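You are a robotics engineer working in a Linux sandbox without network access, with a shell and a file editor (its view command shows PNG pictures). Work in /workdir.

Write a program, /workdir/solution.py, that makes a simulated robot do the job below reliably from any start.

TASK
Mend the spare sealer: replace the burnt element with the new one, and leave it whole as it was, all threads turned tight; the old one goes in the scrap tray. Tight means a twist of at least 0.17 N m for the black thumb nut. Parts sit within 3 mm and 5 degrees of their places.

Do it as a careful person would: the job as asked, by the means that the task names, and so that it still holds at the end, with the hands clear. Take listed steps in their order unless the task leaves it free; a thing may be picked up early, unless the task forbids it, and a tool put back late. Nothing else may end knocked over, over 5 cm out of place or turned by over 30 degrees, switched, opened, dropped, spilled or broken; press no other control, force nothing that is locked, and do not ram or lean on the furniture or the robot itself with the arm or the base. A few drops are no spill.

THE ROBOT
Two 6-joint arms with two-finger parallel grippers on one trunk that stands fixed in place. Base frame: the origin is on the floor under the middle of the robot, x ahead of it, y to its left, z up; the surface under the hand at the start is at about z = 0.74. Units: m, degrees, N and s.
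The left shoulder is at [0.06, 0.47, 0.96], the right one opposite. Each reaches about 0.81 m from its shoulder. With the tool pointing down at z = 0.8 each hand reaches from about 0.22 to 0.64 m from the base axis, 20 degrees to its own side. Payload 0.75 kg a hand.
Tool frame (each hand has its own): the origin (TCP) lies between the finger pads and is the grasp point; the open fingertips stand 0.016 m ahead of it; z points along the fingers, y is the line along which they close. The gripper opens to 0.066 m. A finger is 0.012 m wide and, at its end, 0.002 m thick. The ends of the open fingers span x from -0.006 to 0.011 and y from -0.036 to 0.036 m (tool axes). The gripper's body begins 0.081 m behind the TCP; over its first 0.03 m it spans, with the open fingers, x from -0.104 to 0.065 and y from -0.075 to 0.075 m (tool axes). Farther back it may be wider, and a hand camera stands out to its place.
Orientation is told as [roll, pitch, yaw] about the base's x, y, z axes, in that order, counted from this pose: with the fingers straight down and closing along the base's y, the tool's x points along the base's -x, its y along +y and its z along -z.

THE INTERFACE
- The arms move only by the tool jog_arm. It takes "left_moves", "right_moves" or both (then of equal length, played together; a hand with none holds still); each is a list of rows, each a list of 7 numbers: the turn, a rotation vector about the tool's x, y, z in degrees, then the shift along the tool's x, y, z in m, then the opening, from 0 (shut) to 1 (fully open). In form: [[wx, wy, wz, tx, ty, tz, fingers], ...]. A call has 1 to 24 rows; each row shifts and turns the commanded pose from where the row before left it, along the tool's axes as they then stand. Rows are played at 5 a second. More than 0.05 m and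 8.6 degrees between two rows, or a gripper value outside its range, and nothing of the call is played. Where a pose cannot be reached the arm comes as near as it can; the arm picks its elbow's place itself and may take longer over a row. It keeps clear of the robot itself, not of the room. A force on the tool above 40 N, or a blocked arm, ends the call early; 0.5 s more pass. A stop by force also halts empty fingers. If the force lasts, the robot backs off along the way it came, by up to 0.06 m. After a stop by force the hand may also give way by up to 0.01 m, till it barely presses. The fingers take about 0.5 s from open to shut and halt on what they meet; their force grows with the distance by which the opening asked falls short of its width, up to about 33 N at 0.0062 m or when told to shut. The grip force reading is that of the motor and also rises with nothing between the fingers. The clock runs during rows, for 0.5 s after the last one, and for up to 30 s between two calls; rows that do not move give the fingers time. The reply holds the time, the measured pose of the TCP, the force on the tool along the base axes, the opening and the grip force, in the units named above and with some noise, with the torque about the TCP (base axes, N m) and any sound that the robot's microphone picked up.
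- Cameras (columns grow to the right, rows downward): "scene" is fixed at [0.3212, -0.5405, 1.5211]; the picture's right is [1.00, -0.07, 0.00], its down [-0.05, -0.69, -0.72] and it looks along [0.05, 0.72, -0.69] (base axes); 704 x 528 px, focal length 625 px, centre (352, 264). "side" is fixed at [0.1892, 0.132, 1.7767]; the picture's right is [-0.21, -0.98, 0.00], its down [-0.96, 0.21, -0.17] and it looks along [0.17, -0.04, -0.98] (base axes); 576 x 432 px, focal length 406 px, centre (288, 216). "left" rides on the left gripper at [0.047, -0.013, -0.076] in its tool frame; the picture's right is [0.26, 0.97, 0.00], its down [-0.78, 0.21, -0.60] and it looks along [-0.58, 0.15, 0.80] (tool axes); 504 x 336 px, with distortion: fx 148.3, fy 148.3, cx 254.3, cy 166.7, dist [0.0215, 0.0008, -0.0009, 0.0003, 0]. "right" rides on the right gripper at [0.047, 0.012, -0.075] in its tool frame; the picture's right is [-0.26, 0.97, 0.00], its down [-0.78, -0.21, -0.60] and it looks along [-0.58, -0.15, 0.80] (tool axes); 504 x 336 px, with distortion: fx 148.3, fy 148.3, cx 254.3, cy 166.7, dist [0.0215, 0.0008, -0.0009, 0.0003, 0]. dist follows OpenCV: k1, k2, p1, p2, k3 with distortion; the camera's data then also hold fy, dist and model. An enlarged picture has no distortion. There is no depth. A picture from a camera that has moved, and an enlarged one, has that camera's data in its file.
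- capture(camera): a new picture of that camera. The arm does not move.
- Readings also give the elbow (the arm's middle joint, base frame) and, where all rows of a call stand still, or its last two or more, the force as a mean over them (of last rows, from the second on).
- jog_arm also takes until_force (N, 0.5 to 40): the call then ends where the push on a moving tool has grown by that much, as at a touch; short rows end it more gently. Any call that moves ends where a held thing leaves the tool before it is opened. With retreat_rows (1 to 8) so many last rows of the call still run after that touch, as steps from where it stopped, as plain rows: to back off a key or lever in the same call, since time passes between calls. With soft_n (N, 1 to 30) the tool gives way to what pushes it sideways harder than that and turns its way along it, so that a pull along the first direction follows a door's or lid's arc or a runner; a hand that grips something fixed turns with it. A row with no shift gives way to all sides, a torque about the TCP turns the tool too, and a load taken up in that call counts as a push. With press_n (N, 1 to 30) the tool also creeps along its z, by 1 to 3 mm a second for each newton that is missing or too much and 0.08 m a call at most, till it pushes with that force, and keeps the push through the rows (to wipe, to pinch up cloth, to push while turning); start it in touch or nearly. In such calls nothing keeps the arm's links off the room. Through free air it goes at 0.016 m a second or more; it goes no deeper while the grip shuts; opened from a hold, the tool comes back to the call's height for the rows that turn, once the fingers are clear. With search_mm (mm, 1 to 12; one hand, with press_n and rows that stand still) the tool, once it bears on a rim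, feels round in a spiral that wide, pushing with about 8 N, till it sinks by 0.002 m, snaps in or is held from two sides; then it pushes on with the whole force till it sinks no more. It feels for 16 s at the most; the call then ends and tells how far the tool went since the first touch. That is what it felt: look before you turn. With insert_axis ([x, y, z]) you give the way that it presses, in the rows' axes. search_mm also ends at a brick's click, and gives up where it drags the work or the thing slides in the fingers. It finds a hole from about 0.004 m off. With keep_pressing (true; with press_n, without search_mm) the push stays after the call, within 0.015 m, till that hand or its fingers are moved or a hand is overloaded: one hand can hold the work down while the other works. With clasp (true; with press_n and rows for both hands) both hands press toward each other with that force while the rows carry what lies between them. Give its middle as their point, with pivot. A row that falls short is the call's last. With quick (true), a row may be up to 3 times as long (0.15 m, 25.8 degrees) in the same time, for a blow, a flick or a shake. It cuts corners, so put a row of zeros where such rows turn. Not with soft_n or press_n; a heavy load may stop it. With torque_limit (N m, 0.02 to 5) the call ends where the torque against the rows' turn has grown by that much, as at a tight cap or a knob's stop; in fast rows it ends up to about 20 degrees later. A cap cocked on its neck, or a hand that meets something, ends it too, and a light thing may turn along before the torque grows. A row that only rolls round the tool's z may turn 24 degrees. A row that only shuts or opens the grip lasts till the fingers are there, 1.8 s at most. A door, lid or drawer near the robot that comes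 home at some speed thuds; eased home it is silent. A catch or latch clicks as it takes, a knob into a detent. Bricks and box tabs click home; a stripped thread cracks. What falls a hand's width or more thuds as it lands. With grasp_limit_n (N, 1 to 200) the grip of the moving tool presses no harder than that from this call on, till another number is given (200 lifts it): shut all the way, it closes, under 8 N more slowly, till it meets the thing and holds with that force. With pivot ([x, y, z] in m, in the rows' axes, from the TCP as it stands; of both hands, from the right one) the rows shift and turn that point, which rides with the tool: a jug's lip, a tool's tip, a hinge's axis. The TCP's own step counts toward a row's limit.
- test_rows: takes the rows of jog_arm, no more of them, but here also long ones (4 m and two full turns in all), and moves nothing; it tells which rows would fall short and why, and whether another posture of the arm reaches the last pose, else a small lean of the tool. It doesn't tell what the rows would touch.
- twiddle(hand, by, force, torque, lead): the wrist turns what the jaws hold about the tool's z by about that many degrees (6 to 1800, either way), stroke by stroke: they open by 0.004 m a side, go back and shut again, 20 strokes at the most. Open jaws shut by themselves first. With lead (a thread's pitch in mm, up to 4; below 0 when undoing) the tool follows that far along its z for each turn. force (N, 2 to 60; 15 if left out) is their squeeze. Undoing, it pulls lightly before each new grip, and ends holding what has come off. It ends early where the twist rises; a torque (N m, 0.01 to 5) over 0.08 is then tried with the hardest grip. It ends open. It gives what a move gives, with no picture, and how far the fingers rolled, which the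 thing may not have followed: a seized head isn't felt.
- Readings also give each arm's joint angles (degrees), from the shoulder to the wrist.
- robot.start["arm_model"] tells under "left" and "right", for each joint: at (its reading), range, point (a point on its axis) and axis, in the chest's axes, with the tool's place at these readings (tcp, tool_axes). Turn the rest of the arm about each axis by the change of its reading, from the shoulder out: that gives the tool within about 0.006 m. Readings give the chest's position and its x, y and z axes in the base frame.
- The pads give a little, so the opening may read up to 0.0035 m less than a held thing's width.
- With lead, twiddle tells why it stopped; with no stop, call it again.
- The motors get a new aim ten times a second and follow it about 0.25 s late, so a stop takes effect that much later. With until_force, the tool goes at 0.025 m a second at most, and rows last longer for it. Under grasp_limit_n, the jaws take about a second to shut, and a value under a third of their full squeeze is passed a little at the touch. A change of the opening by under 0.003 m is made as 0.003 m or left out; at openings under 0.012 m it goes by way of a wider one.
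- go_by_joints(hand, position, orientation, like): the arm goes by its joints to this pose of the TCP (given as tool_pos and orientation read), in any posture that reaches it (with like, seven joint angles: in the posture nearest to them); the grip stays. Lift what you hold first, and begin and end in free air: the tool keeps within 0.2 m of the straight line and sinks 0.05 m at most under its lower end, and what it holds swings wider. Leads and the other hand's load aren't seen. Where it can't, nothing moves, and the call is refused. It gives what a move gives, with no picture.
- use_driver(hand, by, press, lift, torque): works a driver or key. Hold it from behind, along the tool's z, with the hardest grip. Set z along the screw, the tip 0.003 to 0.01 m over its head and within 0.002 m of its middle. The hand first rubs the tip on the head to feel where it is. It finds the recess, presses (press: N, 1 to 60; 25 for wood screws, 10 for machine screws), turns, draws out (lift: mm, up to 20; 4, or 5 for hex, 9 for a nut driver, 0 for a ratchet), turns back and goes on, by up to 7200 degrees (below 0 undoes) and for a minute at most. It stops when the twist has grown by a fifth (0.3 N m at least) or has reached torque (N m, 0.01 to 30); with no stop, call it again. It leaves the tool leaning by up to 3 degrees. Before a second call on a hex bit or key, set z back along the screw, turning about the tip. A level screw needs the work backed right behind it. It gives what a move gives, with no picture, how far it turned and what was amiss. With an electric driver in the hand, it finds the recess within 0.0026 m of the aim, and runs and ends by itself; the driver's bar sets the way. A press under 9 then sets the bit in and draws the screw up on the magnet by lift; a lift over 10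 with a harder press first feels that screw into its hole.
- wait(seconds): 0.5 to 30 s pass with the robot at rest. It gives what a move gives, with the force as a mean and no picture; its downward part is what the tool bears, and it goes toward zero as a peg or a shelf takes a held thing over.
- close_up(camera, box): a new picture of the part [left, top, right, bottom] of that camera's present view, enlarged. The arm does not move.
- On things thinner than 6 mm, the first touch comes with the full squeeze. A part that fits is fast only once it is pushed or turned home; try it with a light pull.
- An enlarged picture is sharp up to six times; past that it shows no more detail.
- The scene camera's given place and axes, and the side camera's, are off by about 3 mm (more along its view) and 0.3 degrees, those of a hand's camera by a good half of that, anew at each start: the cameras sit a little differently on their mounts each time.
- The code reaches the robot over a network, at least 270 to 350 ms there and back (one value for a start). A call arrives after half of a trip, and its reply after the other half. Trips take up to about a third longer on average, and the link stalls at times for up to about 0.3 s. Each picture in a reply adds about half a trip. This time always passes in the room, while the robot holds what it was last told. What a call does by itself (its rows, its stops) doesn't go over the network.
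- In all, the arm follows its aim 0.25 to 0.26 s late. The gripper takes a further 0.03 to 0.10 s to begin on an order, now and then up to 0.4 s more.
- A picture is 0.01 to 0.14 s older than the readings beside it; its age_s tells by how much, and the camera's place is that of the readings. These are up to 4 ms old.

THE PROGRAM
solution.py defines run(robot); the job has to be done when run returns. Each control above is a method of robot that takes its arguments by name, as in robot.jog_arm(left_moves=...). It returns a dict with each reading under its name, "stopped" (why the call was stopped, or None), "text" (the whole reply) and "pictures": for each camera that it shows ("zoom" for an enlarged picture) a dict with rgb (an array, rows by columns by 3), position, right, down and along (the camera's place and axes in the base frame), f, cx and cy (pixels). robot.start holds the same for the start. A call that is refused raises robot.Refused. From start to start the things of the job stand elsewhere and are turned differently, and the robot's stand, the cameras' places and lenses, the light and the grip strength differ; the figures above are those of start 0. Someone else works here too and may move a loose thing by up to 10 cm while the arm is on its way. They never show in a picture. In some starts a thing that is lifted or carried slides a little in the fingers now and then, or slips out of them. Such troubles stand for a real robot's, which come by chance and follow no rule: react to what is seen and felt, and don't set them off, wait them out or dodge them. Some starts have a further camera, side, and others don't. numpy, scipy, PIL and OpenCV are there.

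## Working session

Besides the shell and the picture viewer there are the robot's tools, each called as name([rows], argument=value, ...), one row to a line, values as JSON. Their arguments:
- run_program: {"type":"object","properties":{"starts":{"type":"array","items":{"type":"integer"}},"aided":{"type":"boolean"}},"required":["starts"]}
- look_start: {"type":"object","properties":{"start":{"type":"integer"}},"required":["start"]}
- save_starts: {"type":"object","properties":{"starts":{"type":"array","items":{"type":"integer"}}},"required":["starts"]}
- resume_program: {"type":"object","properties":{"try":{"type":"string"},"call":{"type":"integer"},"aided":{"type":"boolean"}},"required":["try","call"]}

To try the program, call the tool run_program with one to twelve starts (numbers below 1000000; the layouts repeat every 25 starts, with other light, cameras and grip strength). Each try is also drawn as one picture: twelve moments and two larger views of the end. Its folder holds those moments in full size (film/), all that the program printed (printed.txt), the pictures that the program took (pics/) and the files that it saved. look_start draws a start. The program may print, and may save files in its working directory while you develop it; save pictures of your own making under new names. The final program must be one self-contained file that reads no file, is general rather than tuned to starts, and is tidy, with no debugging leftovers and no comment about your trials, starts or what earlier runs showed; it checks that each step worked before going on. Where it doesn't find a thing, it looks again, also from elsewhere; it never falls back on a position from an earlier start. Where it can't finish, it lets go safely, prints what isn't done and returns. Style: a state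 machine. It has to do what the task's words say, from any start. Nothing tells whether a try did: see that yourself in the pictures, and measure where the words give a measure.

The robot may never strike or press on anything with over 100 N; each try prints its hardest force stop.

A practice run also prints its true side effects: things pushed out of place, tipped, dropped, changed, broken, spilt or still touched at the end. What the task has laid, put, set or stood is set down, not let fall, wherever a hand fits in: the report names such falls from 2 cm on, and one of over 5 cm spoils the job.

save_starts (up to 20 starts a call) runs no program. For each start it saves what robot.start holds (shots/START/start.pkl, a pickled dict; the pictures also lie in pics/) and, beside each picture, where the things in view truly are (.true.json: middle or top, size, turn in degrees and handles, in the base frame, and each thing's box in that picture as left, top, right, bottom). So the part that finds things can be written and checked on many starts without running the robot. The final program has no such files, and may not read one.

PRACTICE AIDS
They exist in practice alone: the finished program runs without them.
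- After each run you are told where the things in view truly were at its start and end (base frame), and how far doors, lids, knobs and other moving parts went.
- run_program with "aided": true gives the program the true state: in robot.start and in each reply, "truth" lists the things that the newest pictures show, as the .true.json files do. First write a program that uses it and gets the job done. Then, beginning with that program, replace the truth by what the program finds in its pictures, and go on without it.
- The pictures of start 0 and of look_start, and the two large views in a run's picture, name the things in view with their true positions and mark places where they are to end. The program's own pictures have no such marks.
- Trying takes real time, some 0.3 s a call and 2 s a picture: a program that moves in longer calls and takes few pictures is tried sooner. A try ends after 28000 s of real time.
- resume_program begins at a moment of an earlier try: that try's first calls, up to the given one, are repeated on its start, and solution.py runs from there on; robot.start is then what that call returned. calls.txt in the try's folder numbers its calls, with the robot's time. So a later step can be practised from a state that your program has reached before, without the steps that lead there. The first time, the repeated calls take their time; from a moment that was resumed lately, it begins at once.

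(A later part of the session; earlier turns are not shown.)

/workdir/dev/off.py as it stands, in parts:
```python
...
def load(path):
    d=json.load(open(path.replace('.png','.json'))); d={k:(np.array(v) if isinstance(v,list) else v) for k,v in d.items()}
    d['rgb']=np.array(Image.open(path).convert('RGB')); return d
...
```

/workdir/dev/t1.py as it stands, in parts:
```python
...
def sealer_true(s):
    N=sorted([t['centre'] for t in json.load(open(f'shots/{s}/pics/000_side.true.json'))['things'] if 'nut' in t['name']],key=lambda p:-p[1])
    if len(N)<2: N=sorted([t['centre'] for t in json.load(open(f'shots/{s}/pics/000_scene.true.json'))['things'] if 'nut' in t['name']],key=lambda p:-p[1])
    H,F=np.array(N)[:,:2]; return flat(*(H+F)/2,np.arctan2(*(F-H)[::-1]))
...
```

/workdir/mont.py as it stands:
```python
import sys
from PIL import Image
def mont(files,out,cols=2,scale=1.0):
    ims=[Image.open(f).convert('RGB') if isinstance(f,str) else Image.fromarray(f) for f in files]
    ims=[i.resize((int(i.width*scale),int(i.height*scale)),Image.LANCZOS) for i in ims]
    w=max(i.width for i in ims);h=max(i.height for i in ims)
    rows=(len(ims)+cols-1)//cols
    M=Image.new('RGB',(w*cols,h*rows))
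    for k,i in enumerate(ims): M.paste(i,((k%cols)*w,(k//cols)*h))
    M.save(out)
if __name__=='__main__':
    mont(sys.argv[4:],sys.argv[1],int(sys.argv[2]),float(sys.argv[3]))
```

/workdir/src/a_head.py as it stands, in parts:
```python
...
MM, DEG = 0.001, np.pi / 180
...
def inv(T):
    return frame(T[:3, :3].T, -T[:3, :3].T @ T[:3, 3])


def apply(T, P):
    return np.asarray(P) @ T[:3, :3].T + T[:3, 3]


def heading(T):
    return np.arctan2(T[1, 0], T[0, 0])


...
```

```bash
cd /workdir && cat src/c_shapes.py src/d_arm.py
```

```text
# ---------------------------------------------------------------- shapes, in mm
# The sealer's frame lies on the table midway between the studs, x toward its free end, y away from the robot.

STUD_X = 100
BODY = ((-175, -36.3, 4.5), (125, 36.3, 47.5))
CHEEKS = ((-176, -26, 48), (-142, 26, 113))
LABELS = ((-35, 65, 12.5, 38.4), (-145, -115, 14.4, 36.2))
NUT_SEAT, NUT_HEIGHT = 67, 14
OPENING = 66


def sealer_pattern(eye):
    along = range(-130, 121, 25)
    ring = np.vstack([spots(along, (-46, 46), 0, WHITE, -1), spots((135,), (-24, -8, 8, 24), 0, WHITE, -2),
                      spots(along, (-52, 52), 47, WHITE, -0.5), spots((140,), (-24, -8, 8, 24), 47, WHITE, -1)])
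    d = eye - ring[:, :3]
    rear = ring[:, :3] - d * (ring[:, 2:3] / d[:, 2:3])
    ring = ring[(np.abs(rear[:, 1]) > 42 * MM) | (rear[:, 0] > 131 * MM)]
    top = np.vstack([spots(along, (-29, 29), 47, WHITE), spots((119,), (-24, 24), 47, WHITE, 3)])
    return np.vstack([unhidden(ring, eye, [BODY]), unhidden(top, eye, [((-112, -10, 48), (112, 10, 67))])])


def whole_sealer_pattern(eye):
    return np.vstack([sealer_pattern(eye), spots(range(-75, 76, 25), (-5, 5), 66.5, ORANGE),
                      spots((-107, -93, 93, 107), (-4, 4), 81, BLACK)])


def sealer_edges(eye):
    E = [outline(BODY, 4.5, eye, SAT, 5)]
    y = BODY[0][1]
    if eye[1] < (y - 10) * MM:
        for x0, x1, z0, z1 in LABELS:
            E += [line((x0, y, z0), (x1, y, z0), -EZ, LUM, 8), line((x0, y, z1), (x1, y, z1), EZ, LUM, 8),
                  line((x0, y, z0), (x0, y, z1), -EX, LUM, 5), line((x1, y, z0), (x1, y, z1), EX, LUM, 5)]
    nuts = [((s * STUD_X - 12, -12, 67), (s * STUD_X + 12, 12, 86)) for s in (-1, 1)]
    return unhidden(np.vstack(E), eye, [CHEEKS, ((-300, -18, 100), (-140, 18, 360)), ((-110, -10, 48), (110, 10, 67))] + nuts)


def nut_edges(eye):
    """The nut's frame lies in the middle of its underside."""
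    away = np.arctan2(-eye[1], -eye[0])
    half = np.pi - np.arccos(min(1.0, 11.4 * MM / np.hypot(*eye[:2])))
    return np.vstack([arc((0, 0, NUT_HEIGHT), 3.96, -GOLD, 16), arc((0, 0, NUT_HEIGHT), 11.35, LUM, 16, away, half, 0.5)])


def placed(model, T):
    """An edge model, put at the pose T of another frame."""
    def edges(eye):
        E = model(apply(inv(T), eye)).copy()
        E[:, :9] = (E[:, :9].reshape(-1, 3) @ T[:3, :3].T).reshape(-1, 9)
        E[:, :3] += T[:3, 3]
        return E
    return edges


def finger_edges(width):
    """The outline of the fingers' ends, in the tool frame."""
    E = []
    for s in (-1, 1):
        y = s * (width / 2 - 0.1)
        a, b, c = np.array([(8.9, y + s * 1.7, 15.5), (8.9, y, 15.5), (-1.1, y, 15.4)])
        front, rear = np.array([(0.161, s * 0.543, -1), (-0.369, s * 0.104, -1)])
        E += [line(a + front, a + 16 * front, EX, LUM, 12), line(b - EX, c + EX, EZ, LUM, 10),
              line(c + rear, c + 16 * rear, -EX, LUM, 12)]
    return np.vstack(E)


def finger_corners(width, side):
    """Corners of one finger's hull, in the tool frame."""
    P = np.array([(8.9, 0, 15.5), (8.9, 1.8, 15.5), (-1.1, 0, 15.5), (-1.1, 1.8, 15.5), (13, 17, -12), (20, 26, -38),
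                  (25, 26, -48), (23, 6, -52), (-23, 6.5, -44), (-26, 9, -52), (-26, 24, -52), (24, 26, -68),
                  (20, 9, -68), (-20, 10, -68), (-20, 24, -68)], float)
    return (P + (0, width / 2, 0)) * (MM, side * MM, MM)


# ---------------------------------------------------------------- the arms

class Chain:
    """The six joints of one arm; angles in radians."""

    def __init__(self, start, hand):
        model = start["arm_model"][hand]
        self.used = [i for i, a in enumerate(model["axis"]) if np.linalg.norm(a) > 0.5]
        chest = frame(np.array(start["chest axes"]).T, start["chest position"])
        self.at = np.array(model["at"])[self.used] * DEG
        self.range = np.array(model["range"])[self.used] * DEG
        self.points = apply(chest, np.array(model["point"])[self.used])
        self.axes = unit(np.array(model["axis"])[self.used] @ chest[:3, :3].T)
        self.tool = chest @ frame(Rotation.from_matrix(np.array(model["tool_axes"]).T).as_matrix(), model["tcp"])
        self.shoulder = self.points[1]

    def links(self, q):
        T, axes, points = np.eye(4), [], []
        for axis, point, angle in zip(self.axes, self.points, q - self.at):
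            axes.append(T[:3, :3] @ axis)
            points.append(apply(T, point))
            T = T @ spin(axis * angle, point)
        return T @ self.tool, np.array(axes), np.array(points)

    def pose(self, q):
        return self.links(q)[0]

    def solve(self, goal, q):
        """Joint angles near q for this pose, and whether they reach it."""
        for _ in range(30):
            T, axes, points = self.links(q)
            miss = np.r_[goal[:3, 3] - T[:3, 3], cv2.Rodrigues(goal[:3, :3] @ T[:3, :3].T)[0].ravel()]
            if np.abs(miss).max() < 2e-5:
                return q, True
            J = np.vstack([np.cross(axes, T[:3, 3] - points).T, axes.T])
            d = np.linalg.solve(J.T @ J + 1e-6 * np.eye(6), J.T @ miss)
            q = q + d * min(1.0, 0.6 / np.abs(d).max())
        return q, False

    def posture(self, goal):
        """Joint angles for this pose with the elbow up and room to spare at every joint, or None."""
        wrist = apply(goal, -0.2 * EZ) - self.shoulder
        if np.linalg.norm(wrist) > 0.6:
            return None
        toward = np.arctan2(wrist[1], wrist[0])
        roll = (heading(goal) - toward) % (2 * np.pi) - np.pi
        up = np.sign(self.axes[0, 2])
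        q, solved = self.solve(goal, np.array([up * toward, 0.5, 1.2, 0, 1.3, -up * roll]))
        roomy = (np.abs(q - self.range.mean(1)) < np.ptp(self.range, axis=1) / 2 - 5 * DEG).all()
        return q if solved and roomy and q[2] > 28 * DEG and q[4] > 12 * DEG else None


class Arm:
    """One arm. Poses are true ones: the readings corrected by what the hand's camera has shown.

    Friction lets each joint trail its command, so the command is led by that play in the joint's direction.
    """

    def __init__(self, link, hand):
        self.link, self.hand, self.side = link, hand, 1 if hand == "left" else -1
        self.chain = Chain(link.state, hand)
        self.error = np.zeros(12)
        self.told_mount = inv(self.chain.tool) @ View(link.state["pictures"][hand]).pose
        self.mount = self.told_mount
        self.play = np.array([0.27, 0.8, 0.35, 0.13, 0.12, 0.3]) * DEG
        self.opening = self.width
        self.restart()

    def restart(self):
        """Take the commanded pose to be the measured one, as it is after a call that fell short."""
        self.aim = self.joints
        self.command = self.chain.pose(self.aim)
        self.lead, self.sag = np.zeros(6), np.zeros(6)

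    def reading(self, name):
        return np.array(self.link.state[f"{self.hand}_{name}"])

    @property
    def width(self):
        return float(self.reading("grip_width")) / MM

    @property
    def joints(self):
        R = Rotation.from_euler("xyz", self.reading("orientation"), degrees=True).as_matrix() * (-1, 1, -1)
        return self.chain.solve(frame(R, self.reading("tool_pos")), self.reading("joint angles")[self.chain.used] * DEG)[0]

    def pose_at(self, q, error=None):
        error = self.error if error is None else error
        return self.chain.pose(q + error[:6]) @ twist(error[6:])

    @property
    def pose(self):
        return self.pose_at(self.joints)

    def posture(self, T):
        q = self.chain.posture(T @ inv(twist(self.error[6:])))
        return None if q is None else q - self.error[:6]

    def joints_for(self, poses):
        path, q = [], self.aim + self.error[:6]
        for T in poses:
            q, solved = self.chain.solve(T @ inv(twist(self.error[6:])), q)
            if not solved:
                raise Trouble(f"the {self.hand} hand cannot reach there")
            path.append(q - self.error[:6])
        return path

    def row(self, q, opening):
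        self.lead = np.clip(self.lead + 6 * (q - self.aim), -self.play, self.play)
        self.aim, self.opening = q, opening
        d = untwist(inv(self.command) @ self.chain.pose(q + self.lead + self.sag))
        w, t = (d[3:] / DEG).round(2), d[:3].round(4)
        self.command = self.command @ twist(np.r_[t, w * DEG])
        return [*w.tolist(), *t.tolist(), float(np.clip(opening / OPENING, 0, 1))]

    def play_rows(self, steps, **options):
        """Play (joints, opening in mm) steps; returns why the robot stopped early, if it did."""
        for i in range(0, len(steps), 24):
            rows = [self.row(q, opening) for q, opening in steps[i:i + 24]]
            reply = self.link.call("jog_arm", **{self.hand + "_moves": rows}, **options)
            if reply["stopped"] or "out of reach" in reply["text"]:
                self.restart()
                return reply["stopped"] or "out of reach"
        return None

    def steps(self, poses, opening=None, hold=0):
        path = self.joints_for(poses)
        return [(q, self.opening if opening is None else opening) for q in path + path[-1:] * hold]

    def learn(self):
        """After a move through free air: put what it fell short by down to sag and play."""
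        q = self.joints
        short, way = self.aim - q, self.lead / self.play
        total = self.lead + self.sag + short
        sure = np.abs(way) > 0.99
        self.sag += np.where(sure, 0.4, 0.2) * short
        self.play = np.clip(self.play + 0.1 * sure * way * short, 0.05 * DEG, 1.2 * DEG)
        self.aim, self.lead = q, total - self.sag
        excess = self.lead - np.clip(self.lead, -self.play - 0.2 * DEG, self.play + 0.2 * DEG)
        self.sag, self.lead = self.sag + excess, self.lead - excess

    def move(self, *goals, opening=None, pace=20, hold=1, free=True):
        """Straight lines through the goals, pace mm a row."""
        poses = [self.pose_at(self.aim)]
        for T in goals:
            poses += between(poses[-1], T, pace * MM, 6 * DEG)
        stopped = self.play_rows(self.steps(poses[1:], opening, hold))
        if stopped:
            raise Trouble(f"the {self.hand} hand was stopped: {stopped}")
        if free:
            self.learn()

    def grip(self, opening, force=200):
        self.play_rows([(self.aim, opening)] * 2, grasp_limit_n=force)

    def settle(self, T, points=((0, 0, 0.012),), within=1.0, tries=5):
        """Correct until these points of the tool lie within so many mm of where T puts them (height counts half)."""
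        for n in range(tries + 1):
            miss = np.linalg.norm((apply(self.pose, points) - apply(T, points)) * (1, 1, 0.5), axis=1).max() / MM
            if miss < within * (1 + 0.15 * n) or n == tries:
                return miss
            self.move(T, pace=5)

    def look(self, *details):
        """The hand camera's whole view, then one for each (world point, magnification)."""
        boxes = [np.array([0.0, 0, 504, 336])]
        views = [self.view(boxes[0])]
        for point, power in details:
            size = boxes[0][2:] / power
            corner = np.clip(views[0].pixels(apply(inv(views[0].pose), point)) - size / 2, 0, boxes[0][2:] - size)
            views.append(self.view(np.r_[corner, corner + size]))
        return views

    def view(self, box):
        view = self.link.picture(self.hand, box)
        view.joints = self.chain.solve(view.pose @ inv(self.told_mount), self.joints)[0]
        view.pose = self.pose_at(view.joints) @ self.mount
        for side in (-1, 1):
            view.hide(apply(inv(self.mount), finger_corners(self.width, side)))
        return view

    def fit_mount(self):
        """Find the camera's true place on the hand from the outline of the fingertips."""
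        T, cov = inv(self.told_mount), spread(2.5, 2.5, 2.5, 0.02, 0.02, 0.02)
        for opening in (20, OPENING):
            self.grip(opening)
            self.link.call("wait", seconds=0.5)
            view = self.link.picture(self.hand, (189, 110, 315, 194))
            fit = Fit([view], T, lambda eye: finger_edges(self.width), cov, reach=13)
            if fit.share < 0.6:
                return False
            T, cov = fit.T, fit.cov
        self.mount = inv(T)
        return True


class Link:
    """The robot and its latest readings."""

    def __init__(self, robot):
        self.robot, self.state = robot, dict(robot.start)
        self.fixed = {name: pic["rgb"].shape[1::-1] for name, pic in robot.start["pictures"].items() if name not in HANDS}

    def call(self, control, **arguments):
        try:
            reply = getattr(self.robot, control)(**arguments)
        except self.robot.Refused as why:
            raise Trouble(f"{control} was refused: {why}")
        self.state.update(reply)
        return reply

    def picture(self, camera, box):
        return View(self.call("close_up", camera=camera, box=[float(v) for v in box])["pictures"]["zoom"])


class Bearings:
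    """A Kalman filter on both arms' errors (joint offsets, and a drifting rest at the tool) and the sealer's place."""

    DRIFT = np.diag(spread(1.2, 1.2, 1.2, 0.3, 0.3, 0.3))
    LOOSE = np.array([15 * MM, 15 * MM, 4 * DEG]) ** 2

    def __init__(self, arms):
        self.arms, self.seen_at = arms, {}
        self.x = np.zeros(27)
        self.P = np.diag(np.r_[np.tile(np.r_[np.full(6, (2.5 * DEG) ** 2), self.DRIFT], 2), self.LOOSE])

    @property
    def sealer(self):
        return flat(*self.x[24:])

    def move_sealer(self, T):
        self.x[24:] = T[0, 3], T[1, 3], heading(T)
        self.P[24:], self.P[:, 24:] = 0, 0
        self.P[24:, 24:] = np.diag(self.LOOSE)

    def expect(self, arm, q, x):
        """The sealer's pose in the camera, and how it changes with the state."""
        k = 12 * self.arms.index(arm)
        def pose(x):
            return inv(arm.pose_at(q, x[k:k + 12]) @ arm.mount) @ flat(*x[24:])
        T, H = pose(x), np.zeros((6, 27))
        for i in [*range(k, k + 12), 24, 25, 26]:
            H[:, i] = untwist(inv(T) @ pose(x + 1e-4 * np.eye(27)[i])) / 1e-4
        return T, H

    def sight(self, arm, views, model, guess=None):
        """Fit the sealer in these views of a hand's camera and learn from it; False if it is not there."""
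        q, k = views[0].joints, 12 * self.arms.index(arm)
        keep = np.ones(27)
        keep[k + 6:k + 12] = 0.95 * np.exp(-np.linalg.norm(q - self.seen_at.get(arm.hand, q)) / (40 * DEG))
        x, P = self.x * keep, self.P * np.outer(keep, keep)
        P[k + 6:k + 12, k + 6:k + 12] += np.diag(self.DRIFT * (1 - keep[k + 6] ** 2))
        P[24:, 24:] += np.diag([0.3 * MM, 0.3 * MM, 0.1 * DEG]) ** 2
        T, H = self.expect(arm, q, x)
        prior = 4 * H @ P @ H.T + spread(2, 2, 1, 0.3, 0.3, 0.5)
        if guess is None:
            fit = Fit(views, T, model, prior)
        else:
            fit = Fit(views, inv(views[0].pose) @ guess, model, prior, reach=13)
        if fit.share < 0.55 or fit.hits < 30:
            return False
        best = x
        for _ in range(3):
            T, H = self.expect(arm, q, best)
            gain = P @ H.T @ np.linalg.inv(H @ P @ H.T + 2 * fit.cov + spread(0.1, 0.1, 0.1, 0.05, 0.03, 0.03))
            best = x + gain @ (untwist(inv(T) @ fit.T) + H @ (best - x))
        self.x, self.P, self.seen_at[arm.hand] = best, P - gain @ H @ P, q
        for i, each in enumerate(self.arms):
            each.error = best[12 * i:12 * i + 12]
        for view in views:
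            view.pose = arm.pose_at(q) @ arm.mount
        return True
```

```bash
cd /workdir && cat dev/debug.py dev/e9.py dev/t1.py
```

```text
# ---- development hooks
import pickle, time, os
np.set_printoptions(precision=2, suppress=True, linewidth=170)
DBG = dict(n=0, k=0, log=[], fits=[])
def say(*a): print(f"[{DBG['n']}]", *a)
_call = Link.call
def call(self, control, **k):
    r = _call(self, control, **k); DBG['n'] += 1
    DBG['log'].append((DBG['n'], control, k, {a: b for a, b in r.items() if a not in ('pictures', 'text', 'truth')}))
    if r.get('stopped') or 'out of reach' in r['text'] or 'sound' in r['text']: say('  !!', r.get('stopped'), [l for l in r['text'].split('\n') if not l.startswith(('left_', 'right_', 'chest', 'time_s')) and 'joints allow' not in l])
    return r
Link.call = call
_picture = Link.picture
def picture(self, camera, box):
    v = _picture(self, camera, box); v.n = DBG['n']; v.camera = camera; v.told = v.pose.copy(); return v
Link.picture = picture
def overlay(v, T, E, img=None):
    img = (255 * (v.rgb / 255.) ** .75).astype(np.uint8) if img is None else img
    e, uv, n, ok = match(v, T, E, 2)
    p = v.pixels(apply(T, e[:, :3])); good = ok & (np.abs(((p - uv) * n).sum(1)) < 1)
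    for a, m, g in zip(p, n, good):
        t = np.array([-m[1], m[0]]) * 1.2
        cv2.line(img, tuple(((a - t) * 16).astype(int).tolist()), tuple(((a + t) * 16).astype(int).tolist()), (0, 255, 0) if g else (255, 0, 255), 1, cv2.LINE_AA, 4)
    return img
_fit = Fit.__init__
def fit_init(self, views, T, model, prior, *a, **k):
    _fit(self, views, T, model, prior, *a, **k); DBG['k'] += 1
    name = getattr(model, '__name__', 'm')
    DBG['fits'].append(dict(k=DBG['k'], name=name, n=[v.n for v in views], T0=T, T=self.T, prior=prior, share=self.share, hits=self.hits, pose=views[0].pose.copy(), clear=[cv2.imencode('.png', v.clear)[1] for v in views]))
    E = model(inv(self.T)[:3, 3]); im = np.hstack([cv2.resize(overlay(v, self.T, E), (504, 332)) for v in views])
    cv2.putText(im, f"{views[0].n} {name} {self.share:.2f} {self.hits:.0f}", (4, 14), 0, 0.5, (255, 255, 0), 1)
    cv2.imwrite(f"fit{DBG['k']:03d}_{views[0].n}.jpg", im[..., ::-1], [1, 88])
    DBG['last'] = self
Fit.__init__ = fit_init
def mmdeg(x): return np.r_[x[:3] / MM, x[3:] / DEG]
_sight = Bearings.sight
def sight(self, arm, views, model, guess=None):
    before = inv(self.sealer) @ arm.pose
    ok = _sight(self, arm, views, model, guess); f = DBG['last']; after = inv(self.sealer) @ arm.pose
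    say('sight', arm.hand, ok, f'{f.share:.2f} {f.hits:.0f} corr', (after[:3, 3] - before[:3, 3]) / MM, untwist(after @ inv(before))[3:] / DEG, 'dq', arm.error[:6] / DEG, 'loc', mmdeg(arm.error[6:]), 'S', self.x[24:] / [MM, MM, DEG])
    return ok
Bearings.sight = sight
_move = Arm.move
def move(self, *goals, **k):
    _move(self, *goals, **k)
    if DBG.get('moves'): say('  move', self.hand, 'miss', (apply(self.pose, (0, 0, .012)) - apply(goals[-1], (0, 0, .012))) / MM, untwist(self.pose @ inv(goals[-1]))[3:] / DEG, 'q', (self.aim / DEG).round(), 'play', self.play / DEG, 'sag', self.sag / DEG)
Arm.move = move
def dump(): pickle.dump((DBG['log'], DBG['fits']), open('log.pkl', 'wb'))
def viewpoint(arm, target, yaw, lean, distance):
    return pointing_down(target, yaw, lean, arm.mount[:3, 3] + distance * unit((-0.1, 0, 1)))
def park(arm):
    p = arm.pose[:3, 3]
    arm.move(pointing_down(np.array([0.24, p[1], max(p[2], 0.98)]), np.pi), pointing_down(np.array([0.24, 0.36 * arm.side, 1.02]), np.pi), pace=35)
def run(robot):
  try:
    DBG['moves'] = 1
    link = Link(robot); arms = [Arm(link, h) for h in HANDS]; B = Bearings(arms)
    for arm in arms: park(arm)
    views = [link.picture(c, (0, 0) + size) for c, size in link.fixed.items()]
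    S, score = locate(views, whole_sealer_pattern, (0.45, 0), (0.22, 0.35), np.arange(-135, -44, 3) * DEG); say(score, S[:2, 3], heading(S) / DEG)
    B.move_sealer(S)
    for arm in arms:
        for k, (x, yaw, lean, d) in enumerate(((30, 0, 28, .24), (20, -25, 20, .18), (40, 25, 25, .18), (0, 0, 15, .17))):
            S = B.sealer; T = viewpoint(arm, apply(S, (x * MM, 0, .05)), heading(S) - np.pi / 2 - arm.side * (20 + yaw) * DEG, lean * DEG, d)
            q = arm.posture(T); say('posture', None if q is None else q / DEG)
            if q is None: continue
            arm.move(T, pace=30)
            if k == 0: say('mount', arm.fit_mount(), mmdeg(untwist(arm.mount @ inv(arm.told_mount))))
            views = arm.look(); guess = None
            if k == 0:
                guess, score = locate(views, whole_sealer_pattern, S[:2, 3], (0.06, 0.06), heading(S) + np.arange(-12, 13, 2) * DEG); say('guess', score, mmdeg(untwist(inv(S) @ guess)))
            B.sight(arm, views, sealer_edges, guess)
        for i in range(6):
            say('settle', arm.settle(T @ shift(*np.random.normal(0, .003, 3)), within=0.8))
        if arm.side == 1:
            S = B.sealer
            T = viewpoint(arm, apply(S, (-.15, 0, .14)), heading(S) - np.pi / 2 + 10 * DEG, 55 * DEG, .27)
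            if arm.posture(T) is not None:
                arm.move(T); views = arm.look((apply(S, (-.17, 0, .17)), 1.6)); B.sight(arm, views, sealer_edges)
                pickle.dump((inv(B.sealer) @ views[0].pose, [v.n for v in views]), open('side.pkl', 'wb'))
        park(arm)
  finally: dump()
import sys; sys.path.insert(0,'/workdir')
exec(open('/workdir/an4.py').read().split("if __name__")[0])
for f in('a_head','b_vision','c_shapes'): exec(open(f'/workdir/src/{f}.py').read())
from mont import mont
import time
def sealer_true(s):
    N=sorted([t['centre'] for t in json.load(open(f'shots/{s}/pics/000_side.true.json'))['things'] if 'nut' in t['name']],key=lambda p:-p[1])
    if len(N)<2: N=sorted([t['centre'] for t in json.load(open(f'shots/{s}/pics/000_scene.true.json'))['things'] if 'nut' in t['name']],key=lambda p:-p[1])
    H,F=np.array(N)[:,:2]; return flat(*(H+F)/2,np.arctan2(*(F-H)[::-1]))
if os.path.exists('/tmp/a.png'): os.remove('/tmp/a.png')
def picfile(run,n):
    """picture taken at my call number n"""
    log=pickle.load(open(run+'/log.pkl','rb'))[0]; ns=[l[0] for l in log if l[1]=='close_up']
    fs=sorted(glob.glob(run+'/pics/*_zoom.png'),key=lambda f:int(os.path.basename(f).split('_')[0])); return fs[ns.index(n)]
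```

View /workdir/start0/pics/000_scene.png

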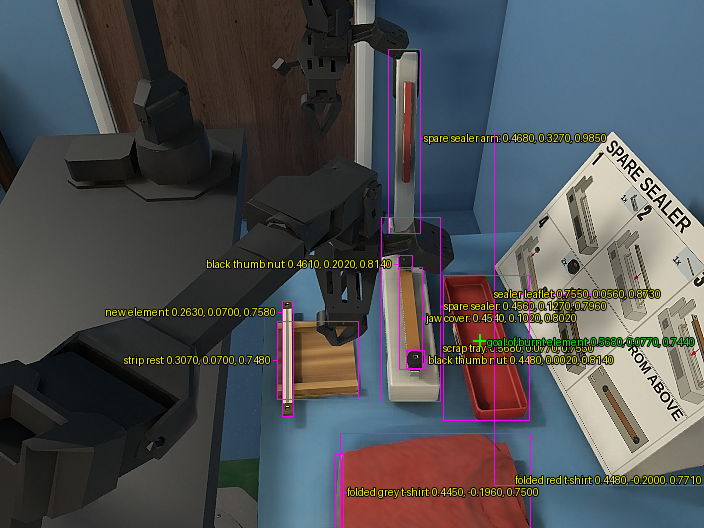

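View /workdir/start0/pics/000_side.png

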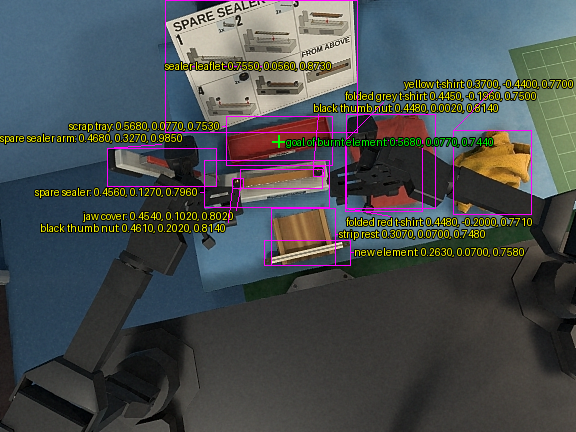

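```bash
cd /workdir && cat an4.py | head -60; cat shots/0/pics/000_side.true.json; python3 - <<'E'
import pickle
s=pickle.load(open('shots/0/start.pkl','rb'))
print(s.keys()); print(s['arm_model']['left']); print(s['arm_model']['right'])
E
cat lay.py
```

```text
exec(open('dev/cal.py').read())
D=pickle.load(open('D.pkl','rb'))
def fit1(V,T,E_of,reaches=(24,14,8,5,3,2)):
    for reach in reaches:
        E=E_of(inv(T)[:3,3]); E=E[E[:,13]>0]
        M=[(v,)+match(v,T,E,max(2,int(reach*v.f/300))) for v in V]
        for it in range(4):
            A=np.diag([1e4]*3+[1e2]*3).astype(float); g=np.zeros(6); cnt=0;tot=0
            for v,e,uv,n,ok in M:
                tot+=len(e); e,uv,n=e[ok],uv[ok],n[ok]
                P=apply(T,e[:,:3]); r=((v.pixels(P)-uv)*n).sum(1)
                d=v.f/P[:,2:]*np.c_[n,-(n*P[:,:2]).sum(1)/P[:,2]]
                J=np.c_[d,np.cross(P,d)]; s=max(0.5,reach*v.f/300/4)
                w=e[:,13]/(1+(r/s)**2)**2/0.25
                A+=J.T@(J*w[:,None]); g+=J.T@(w*r); cnt+=(np.abs(r)<1).sum()
            T=twist(-np.linalg.solve(A,g))@T
    return T,cnt,tot,np.linalg.inv(A)
def pics_of(run):
    L=pickle.load(open(run+'/log.pkl','rb')); fs=sorted(glob.glob(run+'/pics/*_zoom.png')); out=[];k=0;last={}
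    for n,kw,r,p in L:
        last.update(r)
        if 'zoom' in p: out.append((fs[k],kw,dict(last))); k+=1
    return out
if __name__=='__main__':
  res={}
  for s in(1,5,7,11):
    run=f'runs/007_start{s}'; ps=pics_of(run); st=pickle.load(open(f'shots/{s}/start.pkl','rb'))
    N=sorted([t['centre'] for t in json.load(open(f'shots/{s}/pics/000_side.true.json'))['things'] if 'nut' in t['name']],key=lambda p:-p[1]); H,F=np.array(N)[:,:2]
    S=flat(*(H+F)/2,np.arctan2(*(F-H)[::-1]),0.74); res[s]=[]
    print('start',s)
    for i,(f,kw,L) in enumerate(ps):
        if kw['box']!=[0,0,504,336]: continue
        h=kw['camera']; V=[View(load(f)),View(load(ps[i+1][0]))]; [darkmask(v) for v in V]
        best=None
        for w in [(0,0,0)]+[tuple(a*x) for x in np.eye(3) for a in(.05,-.05)]:
            o=fit1(V,twist(np.r_[0,0,0,w])@inv(V[0].pose)@S,lambda eye:sealer_edges(D,eye))
            if best is None or o[1]>best[1]: best=o
            if o[1]>0.7*o[2]: break
        T,cnt,tot,C=best
        cam=S@inv(T); tool=frame(rpy(L[h+'_orientation']),L[h+'_tool_pos']); true=cam@inv(V[0].pose)@tool
        e=np.r_[true[:3,3]-tool[:3,3],turn_of(true[:3,:3]@tool[:3,:3].T)]*[1e3,1e3,1e3,57.3,57.3,57.3]
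        sc=[t['centre'] for t in L['truth'] if t['name']=='spare sealer']
        print(h[0],f[-12:-9],cnt,tot,e.round(1),np.array(L[h+'_joint angles'])[[0,1,3,4,5,6]].round(0),sc if s==11 else '')
        res[s].append(dict(h=h,cam=cam,read=V[0].pose,tool=tool,q=np.array(L[h+'_joint angles'])[[0,1,3,4,5,6]],cnt=cnt,tot=tot,C=C,sc=sc,f=f))
  pickle.dump(res,open('res7.pkl','wb'))
{"time_s": 0.0, "things": [{"name": "spare sealer", "centre": [0.456, 0.127, 0.796], "size": [0.3, 0.072, 0.112], "yaw": -93.0, "tilt": 0, "foot_top_z": [0.74, 0.852], "box": [204, 160, 329, 207]}, {"name": "new element", "centre": [0.263, 0.07, 0.758], "size": [0.218, 0.014, 0.005], "yaw": -90.0, "tilt": 0, "foot_top_z": [0.756, 0.761], "box": [264, 240, 350, 265]}, {"name": "jaw cover", "centre": [0.454, 0.102, 0.802], "size": [0.218, 0.02, 0.009], "yaw": -93.0, "tilt": 0, "foot_top_z": [0.797, 0.807], "box": [240, 169, 322, 188]}, {"name": "black thumb nut", "centre": [0.461, 0.202, 0.814], "size": [0.025, 0.024, 0.014], "yaw": -93.0, "tilt": 0, "foot_top_z": [0.807, 0.821], "box": [232, 178, 243, 188]}, {"name": "black thumb nut", "centre": [0.448, 0.002, 0.814], "size": [0.025, 0.024, 0.014], "yaw": -93.0, "tilt": 0, "foot_top_z": [0.807, 0.821], "box": [313, 166, 324, 176]}, {"name": "scrap tray", "top": [0.568, 0.077, 0.744], "size": [0.264, 0.069], "yaw": -90.0}, {"name": "spare sealer arm", "centre": [0.468, 0.327, 0.985], "handles": [[0.471, 0.379, 1.059]], "moves": "turns", "axis": [-1.0, 0.06, 0.0], "pivot": [0.464, 0.261, 0.84], "now": 115.0, "shut_open": [0.0, 115.0], "box": [107, 148, 216, 186]}, {"name": "strip rest", "centre": [0.307, 0.07, 0.748], "size": [0.14, 0.12, 0.016], "yaw": -90.0, "tilt": 0, "foot_top_z": [0.74, 0.756], "box": [271, 208, 335, 265]}, {"name": "folded red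 t-shirt", "centre": [0.448, -0.2, 0.771], "size": [0.215, 0.244, 0.021], "yaw": -88.0, "tilt": 0, "foot_top_z": [0.761, 0.781], "box": [346, 114, 435, 208]}, {"name": "folded grey t-shirt", "centre": [0.445, -0.196, 0.75], "size": [0.215, 0.244, 0.021], "yaw": -91.0, "tilt": 0, "foot_top_z": [0.738, 0.762], "box": [345, 140, 422, 211]}, {"name": "scrap tray", "centre": [0.568, 0.077, 0.753], "size": [0.27, 0.075, 0.026], "yaw": -90.0, "tilt": 0, "foot_top_z": [0.74, 0.766], "box": [226, 116, 332, 165]}, {"name": "sealer leaflet", "centre": [0.755, 0.056, 0.873], "size": [0.42, 0.193, 0.265], "yaw": -82.0, "tilt": 0, "foot_top_z": [0.74, 1.005], "box": [165, 0, 357, 132]}, {"name": "yellow t-shirt", "centre": [0.37, -0.44, 0.77], "corners": [[0.361, -0.546, 0.752], [0.483, -0.475, 0.746], [0.37, -0.34, 0.749], [0.276, -0.345, 0.755]], "top_z": 0.828, "own_corners": [[0.292, -0.42, 0.742], [0.359, -0.468, 0.744], [0.359, -0.526, 0.741], [0.314, -0.351, 0.741]], "lies_open": 0.17, "neck": [0.469, -0.464, 0.749], "box": [453, 130, 531, 214]}]}dict_keys(['stopped', 'text', 'time_s', 'left_tool_pos', 'left_orientation', 'left_contact_force', 'left_wrist_torque', 'left_grip_width', 'left_grasp_force', 'left_joint angles', 'left_elbow', 'right_tool_pos', 'right_orientation', 'right_contact_force', 'right_wrist_torque', 'right_grip_width', 'right_grasp_force', 'right_joint angles', 'right_elbow', 'chest position', 'chest axes', 'pictures', 'arm_model'])
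{'at': [38.56, -1.18, 0.01, 91.56, -0.05, 90.78, 38.35], 'range': [[-175.0, 175.0], [-104.0, 70.0], [0.0, 0.0], [2.0, 178.0], [-175.0, 175.0], [-105.0, 126.0], [-175.0, 175.0]], 'point': [[0.06, 0.47, -0.0481], [0.06, 0.47, 0.0], [0.06, 0.47, 0.0], [0.1017, 0.4368, 0.3012], [0.2581, 0.3121, 0.2999], [0.3363, 0.2498, 0.2992], [0.3347, 0.2512, 0.1945]], 'axis': [[0.0, 0.0, -1.0], [0.6233, 0.782, 0.0], [0.0, 0.0, 0.0], [0.6233, 0.782, 0.0], [-0.782, 0.6233, 0.0065], [0.6233, 0.782, 0.0008], [0.0153, -0.0132, 0.9998]], 'slides': [False, False, False, False, False, False, False], 'tcp': [0.3333, 0.2524, 0.0995], 'tool_axes': [[-0.9999, 0.0027, 0.0145], [0.0029, 0.9999, 0.0131], [-0.0145, 0.0132, -0.9998]]}
{'at': [55.65, 33.27, 0.01, 58.45, 0.01, 89.7, 55.18], 'range': [[-175.0, 175.0], [-104.0, 70.0], [0.0, 0.0], [2.0, 178.0], [-175.0, 175.0], [-105.0, 126.0], [-175.0, 175.0]], 'point': [[0.06, -0.47, -0.048], [0.06, -0.47, 0.0], [0.06, -0.47, 0.0], [0.181, -0.293, 0.2182], [0.2938, -0.128, 0.2122], [0.3502, -0.0455, 0.2091], [0.3487, -0.0476, 0.1044]], 'axis': [[0.0, 0.0, 1.0], [-0.8256, 0.5643, 0.0], [0.0, 0.0, 0.0], [-0.8256, 0.5643, 0.0], [0.564, 0.8252, -0.03], [-0.8256, 0.5643, 0.0002], [-0.0141, -0.0203, -0.9997]], 'slides': [False, False, False, False, False, False, False], 'tcp': [0.3474, -0.0495, 0.0095], 'tool_axes': [[-0.9999, -0.0073, 0.0134], [-0.0076, 0.9998, -0.0202], [-0.0133, -0.0203, -0.9997]]}
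import pickle,json,sys,glob,os
import numpy as np
for s in sorted(int(x) for x in os.listdir('shots')):
    st=pickle.load(open(f'shots/{s}/start.pkl','rb'))
    th={}
    for f in glob.glob(f'shots/{s}/pics/*.true.json'):
        for t in json.load(open(f))['things']:
            th[(t['name'],tuple(t.get('centre',t.get('top'))))]=t
    print('---',s,list(st['pictures']),'L',st['left_tool_pos'],'R',st['right_tool_pos'],'chest',st['chest position'])
    for c in('scene','side'):
        if c in st['pictures']: p=st['pictures'][c]; print('  ',c,p['position'],p['along'],p['f'],p['rgb'].shape)
    for (n,c),t in th.items():
        if any(k in n for k in('seal','elem','cover','nut','tray','rest')) and 'top' not in t: print('    ',n,c,t.get('size'),t.get('yaw'),t.get('now',''))
    print('    other',[ (n,c) for (n,c) in th if not any(k in n for k in('seal','elem','cover','nut','tray','rest'))])
```

```bash
cd /workdir && cat > /tmp/r.py <<'E'
exec(open('dev/t1.py').read())
np.set_printoptions(precision=0,suppress=True,linewidth=200)
for s in range(12):
    S=sealer_true(s); th={}
    for f in glob.glob(f'shots/{s}/pics/*.true.json'):
        for t in json.load(open(f))['things']:
            if 'centre' in t: th[t['name']]=t
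    o=f'{s} S {S[:2,3]*1e3} {heading(S)/DEG:.0f} side={os.path.exists(f"shots/{s}/pics/000_side.png")} '
    for n in('strip rest','new element','scrap tray','sealer leaflet'):
        t=th[n]; o+=f"| {n.split()[-1]} {apply(inv(S),t['centre'])[:2]*1e3} {t['yaw']-heading(S)/DEG:.0f} "
    print(o)
    print('      ',[(n,apply(inv(S),t['centre'])*1e3//1) for n,t in th.items() if not any(k in n for k in('seal','elem','cover','nut','tray','rest')) and np.linalg.norm(apply(inv(S),t['centre']))<.45])
E
python3 /tmp/r.py; ls runs/011_start0; tail -5 runs/011_start0/printed.txt
```

```text
0 S [454. 102.] -94 side=True | rest [  41. -145.] 4 | element [  44. -189.] 4 | tray [ 18. 115.] 4 | leaflet [ 26. 303.] 12 
       [('folded red t-shirt', array([301.,  13.,  31.])), ('folded grey t-shirt', array([297.,   9.,  10.]))]
calls.txt
film
film.png
fit001_8.jpg
fit002_11.jpg
fit003_12.jpg
fit004_14.jpg
fit005_16.jpg
fit006_18.jpg
fit007_34.jpg
fit008_40.jpg
fit009_43.jpg
fit010_44.jpg
fit011_46.jpg
log.pkl
pics
printed.txt
side.pkl
solution.py
  File "solution.py", line 468, in steps
    path = self.joints_for(poses)
  File "solution.py", line 445, in joints_for
    raise Trouble(f"the {self.hand} hand cannot reach there")
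<run_path>.Trouble: the right hand cannot reach thereTraceback (most recent call last):
  File "/tmp/r.py", line 10, in <module>
    t=th[n]; o+=f"| {n.split()[-1]} {apply(inv(S),t['centre'])[:2]*1e3} {t['yaw']-heading(S)/DEG:.0f} "
      ~~^^^
KeyError: 'sealer leaflet'
```

```bash
cd /workdir && sed -i "s/        t=th\[n\]; o+=/        if n not in th: continue\n        t=th[n]; o+=/" /tmp/r.py && python3 /tmp/r.py
```

```text
0 S [454. 102.] -94 side=True | rest [  41. -145.] 4 | element [  44. -189.] 4 | tray [ 18. 115.] 4 | leaflet [ 26. 303.] 12 
       [('folded red t-shirt', array([301.,  13.,  31.])), ('folded grey t-shirt', array([297.,   9.,  10.]))]
1 S [450. -35.] -98 side=True | rest [  55. -138.] -0 | element [  55. -183.] -0 | tray [ 17. 116.] 6 
       [('folded red t-shirt', array([302.,  19.,  31.])), ('folded grey t-shirt', array([299.,  16.,  10.]))]
2 S [475.  62.] -87 side=True | rest [  -2. -141.] 16 | element [   9. -183.] 16 | tray [ -8. 110.] 7 
       [('folded red t-shirt', array([279.,  21.,  31.])), ('folded grey t-shirt', array([276.,  18.,  10.]))]
3 S [473.  52.] -72 side=True | rest [ -34. -146.] -5 | element [ -38. -189.] -5 | tray [ 12. 106.] -6 
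       [('folded red t-shirt', array([275., -43.,  31.])), ('folded grey t-shirt', array([271., -45.,  10.]))]
4 S [ 480. -100.] -80 side=True | rest [ -29. -136.] -9 | element [ -37. -179.] -9 | tray [ 12. 113.] -7 
       [('folded red t-shirt', array([271., -41.,  31.])), ('folded grey t-shirt', array([268., -44.,  10.]))]
5 S [470.  57.] -91 side=True | rest [  66. -132.] 7 | element [  72. -176.] 7 | tray [ 25. 119.] 3 
       [('folded red t-shirt', array([305.,   9.,  31.])), ('folded grey t-shirt', array([301.,   6.,  10.]))]
6 S [476. -82.] -102 side=True | rest [   6. -151.] 2 | element [   8. -194.] 2 | tray [ 19. 101.] 3 | leaflet [115. 258.] 3 
       [('folded red t-shirt', array([301.,  -5.,  31.])), ('folded grey t-shirt', array([298.,  -8.,  10.]))]
7 S [468.  48.] -89 side=True | rest [ -53. -120.] -3 | element [ -55. -164.] -3 | tray [  4. 117.] -2 
       [('folded red t-shirt', array([276., -12.,  30.])), ('folded grey t-shirt', array([273., -15.,   9.]))]
8 S [434.  90.] -78 side=True | rest [  -1. -126.] -3 | element [  -4. -170.] -3 | tray [ -3. 118.] 1 
       [('folded red t-shirt', array([277.,   4.,  31.])), ('folded grey t-shirt', array([273.,   2.,  10.]))]
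9 S [486. 124.] -79 side=True | rest [ -32. -136.] 10 | element [ -24. -179.] 10 | tray [ -4. 109.] 3 
       [('folded red t-shirt', array([278.,   2.,  31.])), ('folded grey t-shirt', array([275.,  -2.,  10.]))]
10 S [471.  94.] -75 side=True | rest [ -94. -130.] -13 | element [-103. -173.] -13 | tray [  2. 117.] -1 
       [('folded red t-shirt', array([276., -10.,  31.])), ('folded grey t-shirt', array([272., -13.,  10.]))]
11 S [466. -94.] -91 side=True | rest [ -41. -135.] -6 | element [ -45. -179.] -6 | tray [  7. 123.] -3 
       [('folded red t-shirt', array([275., -17.,  31.])), ('folded grey t-shirt', array([271., -20.,  10.]))]
```

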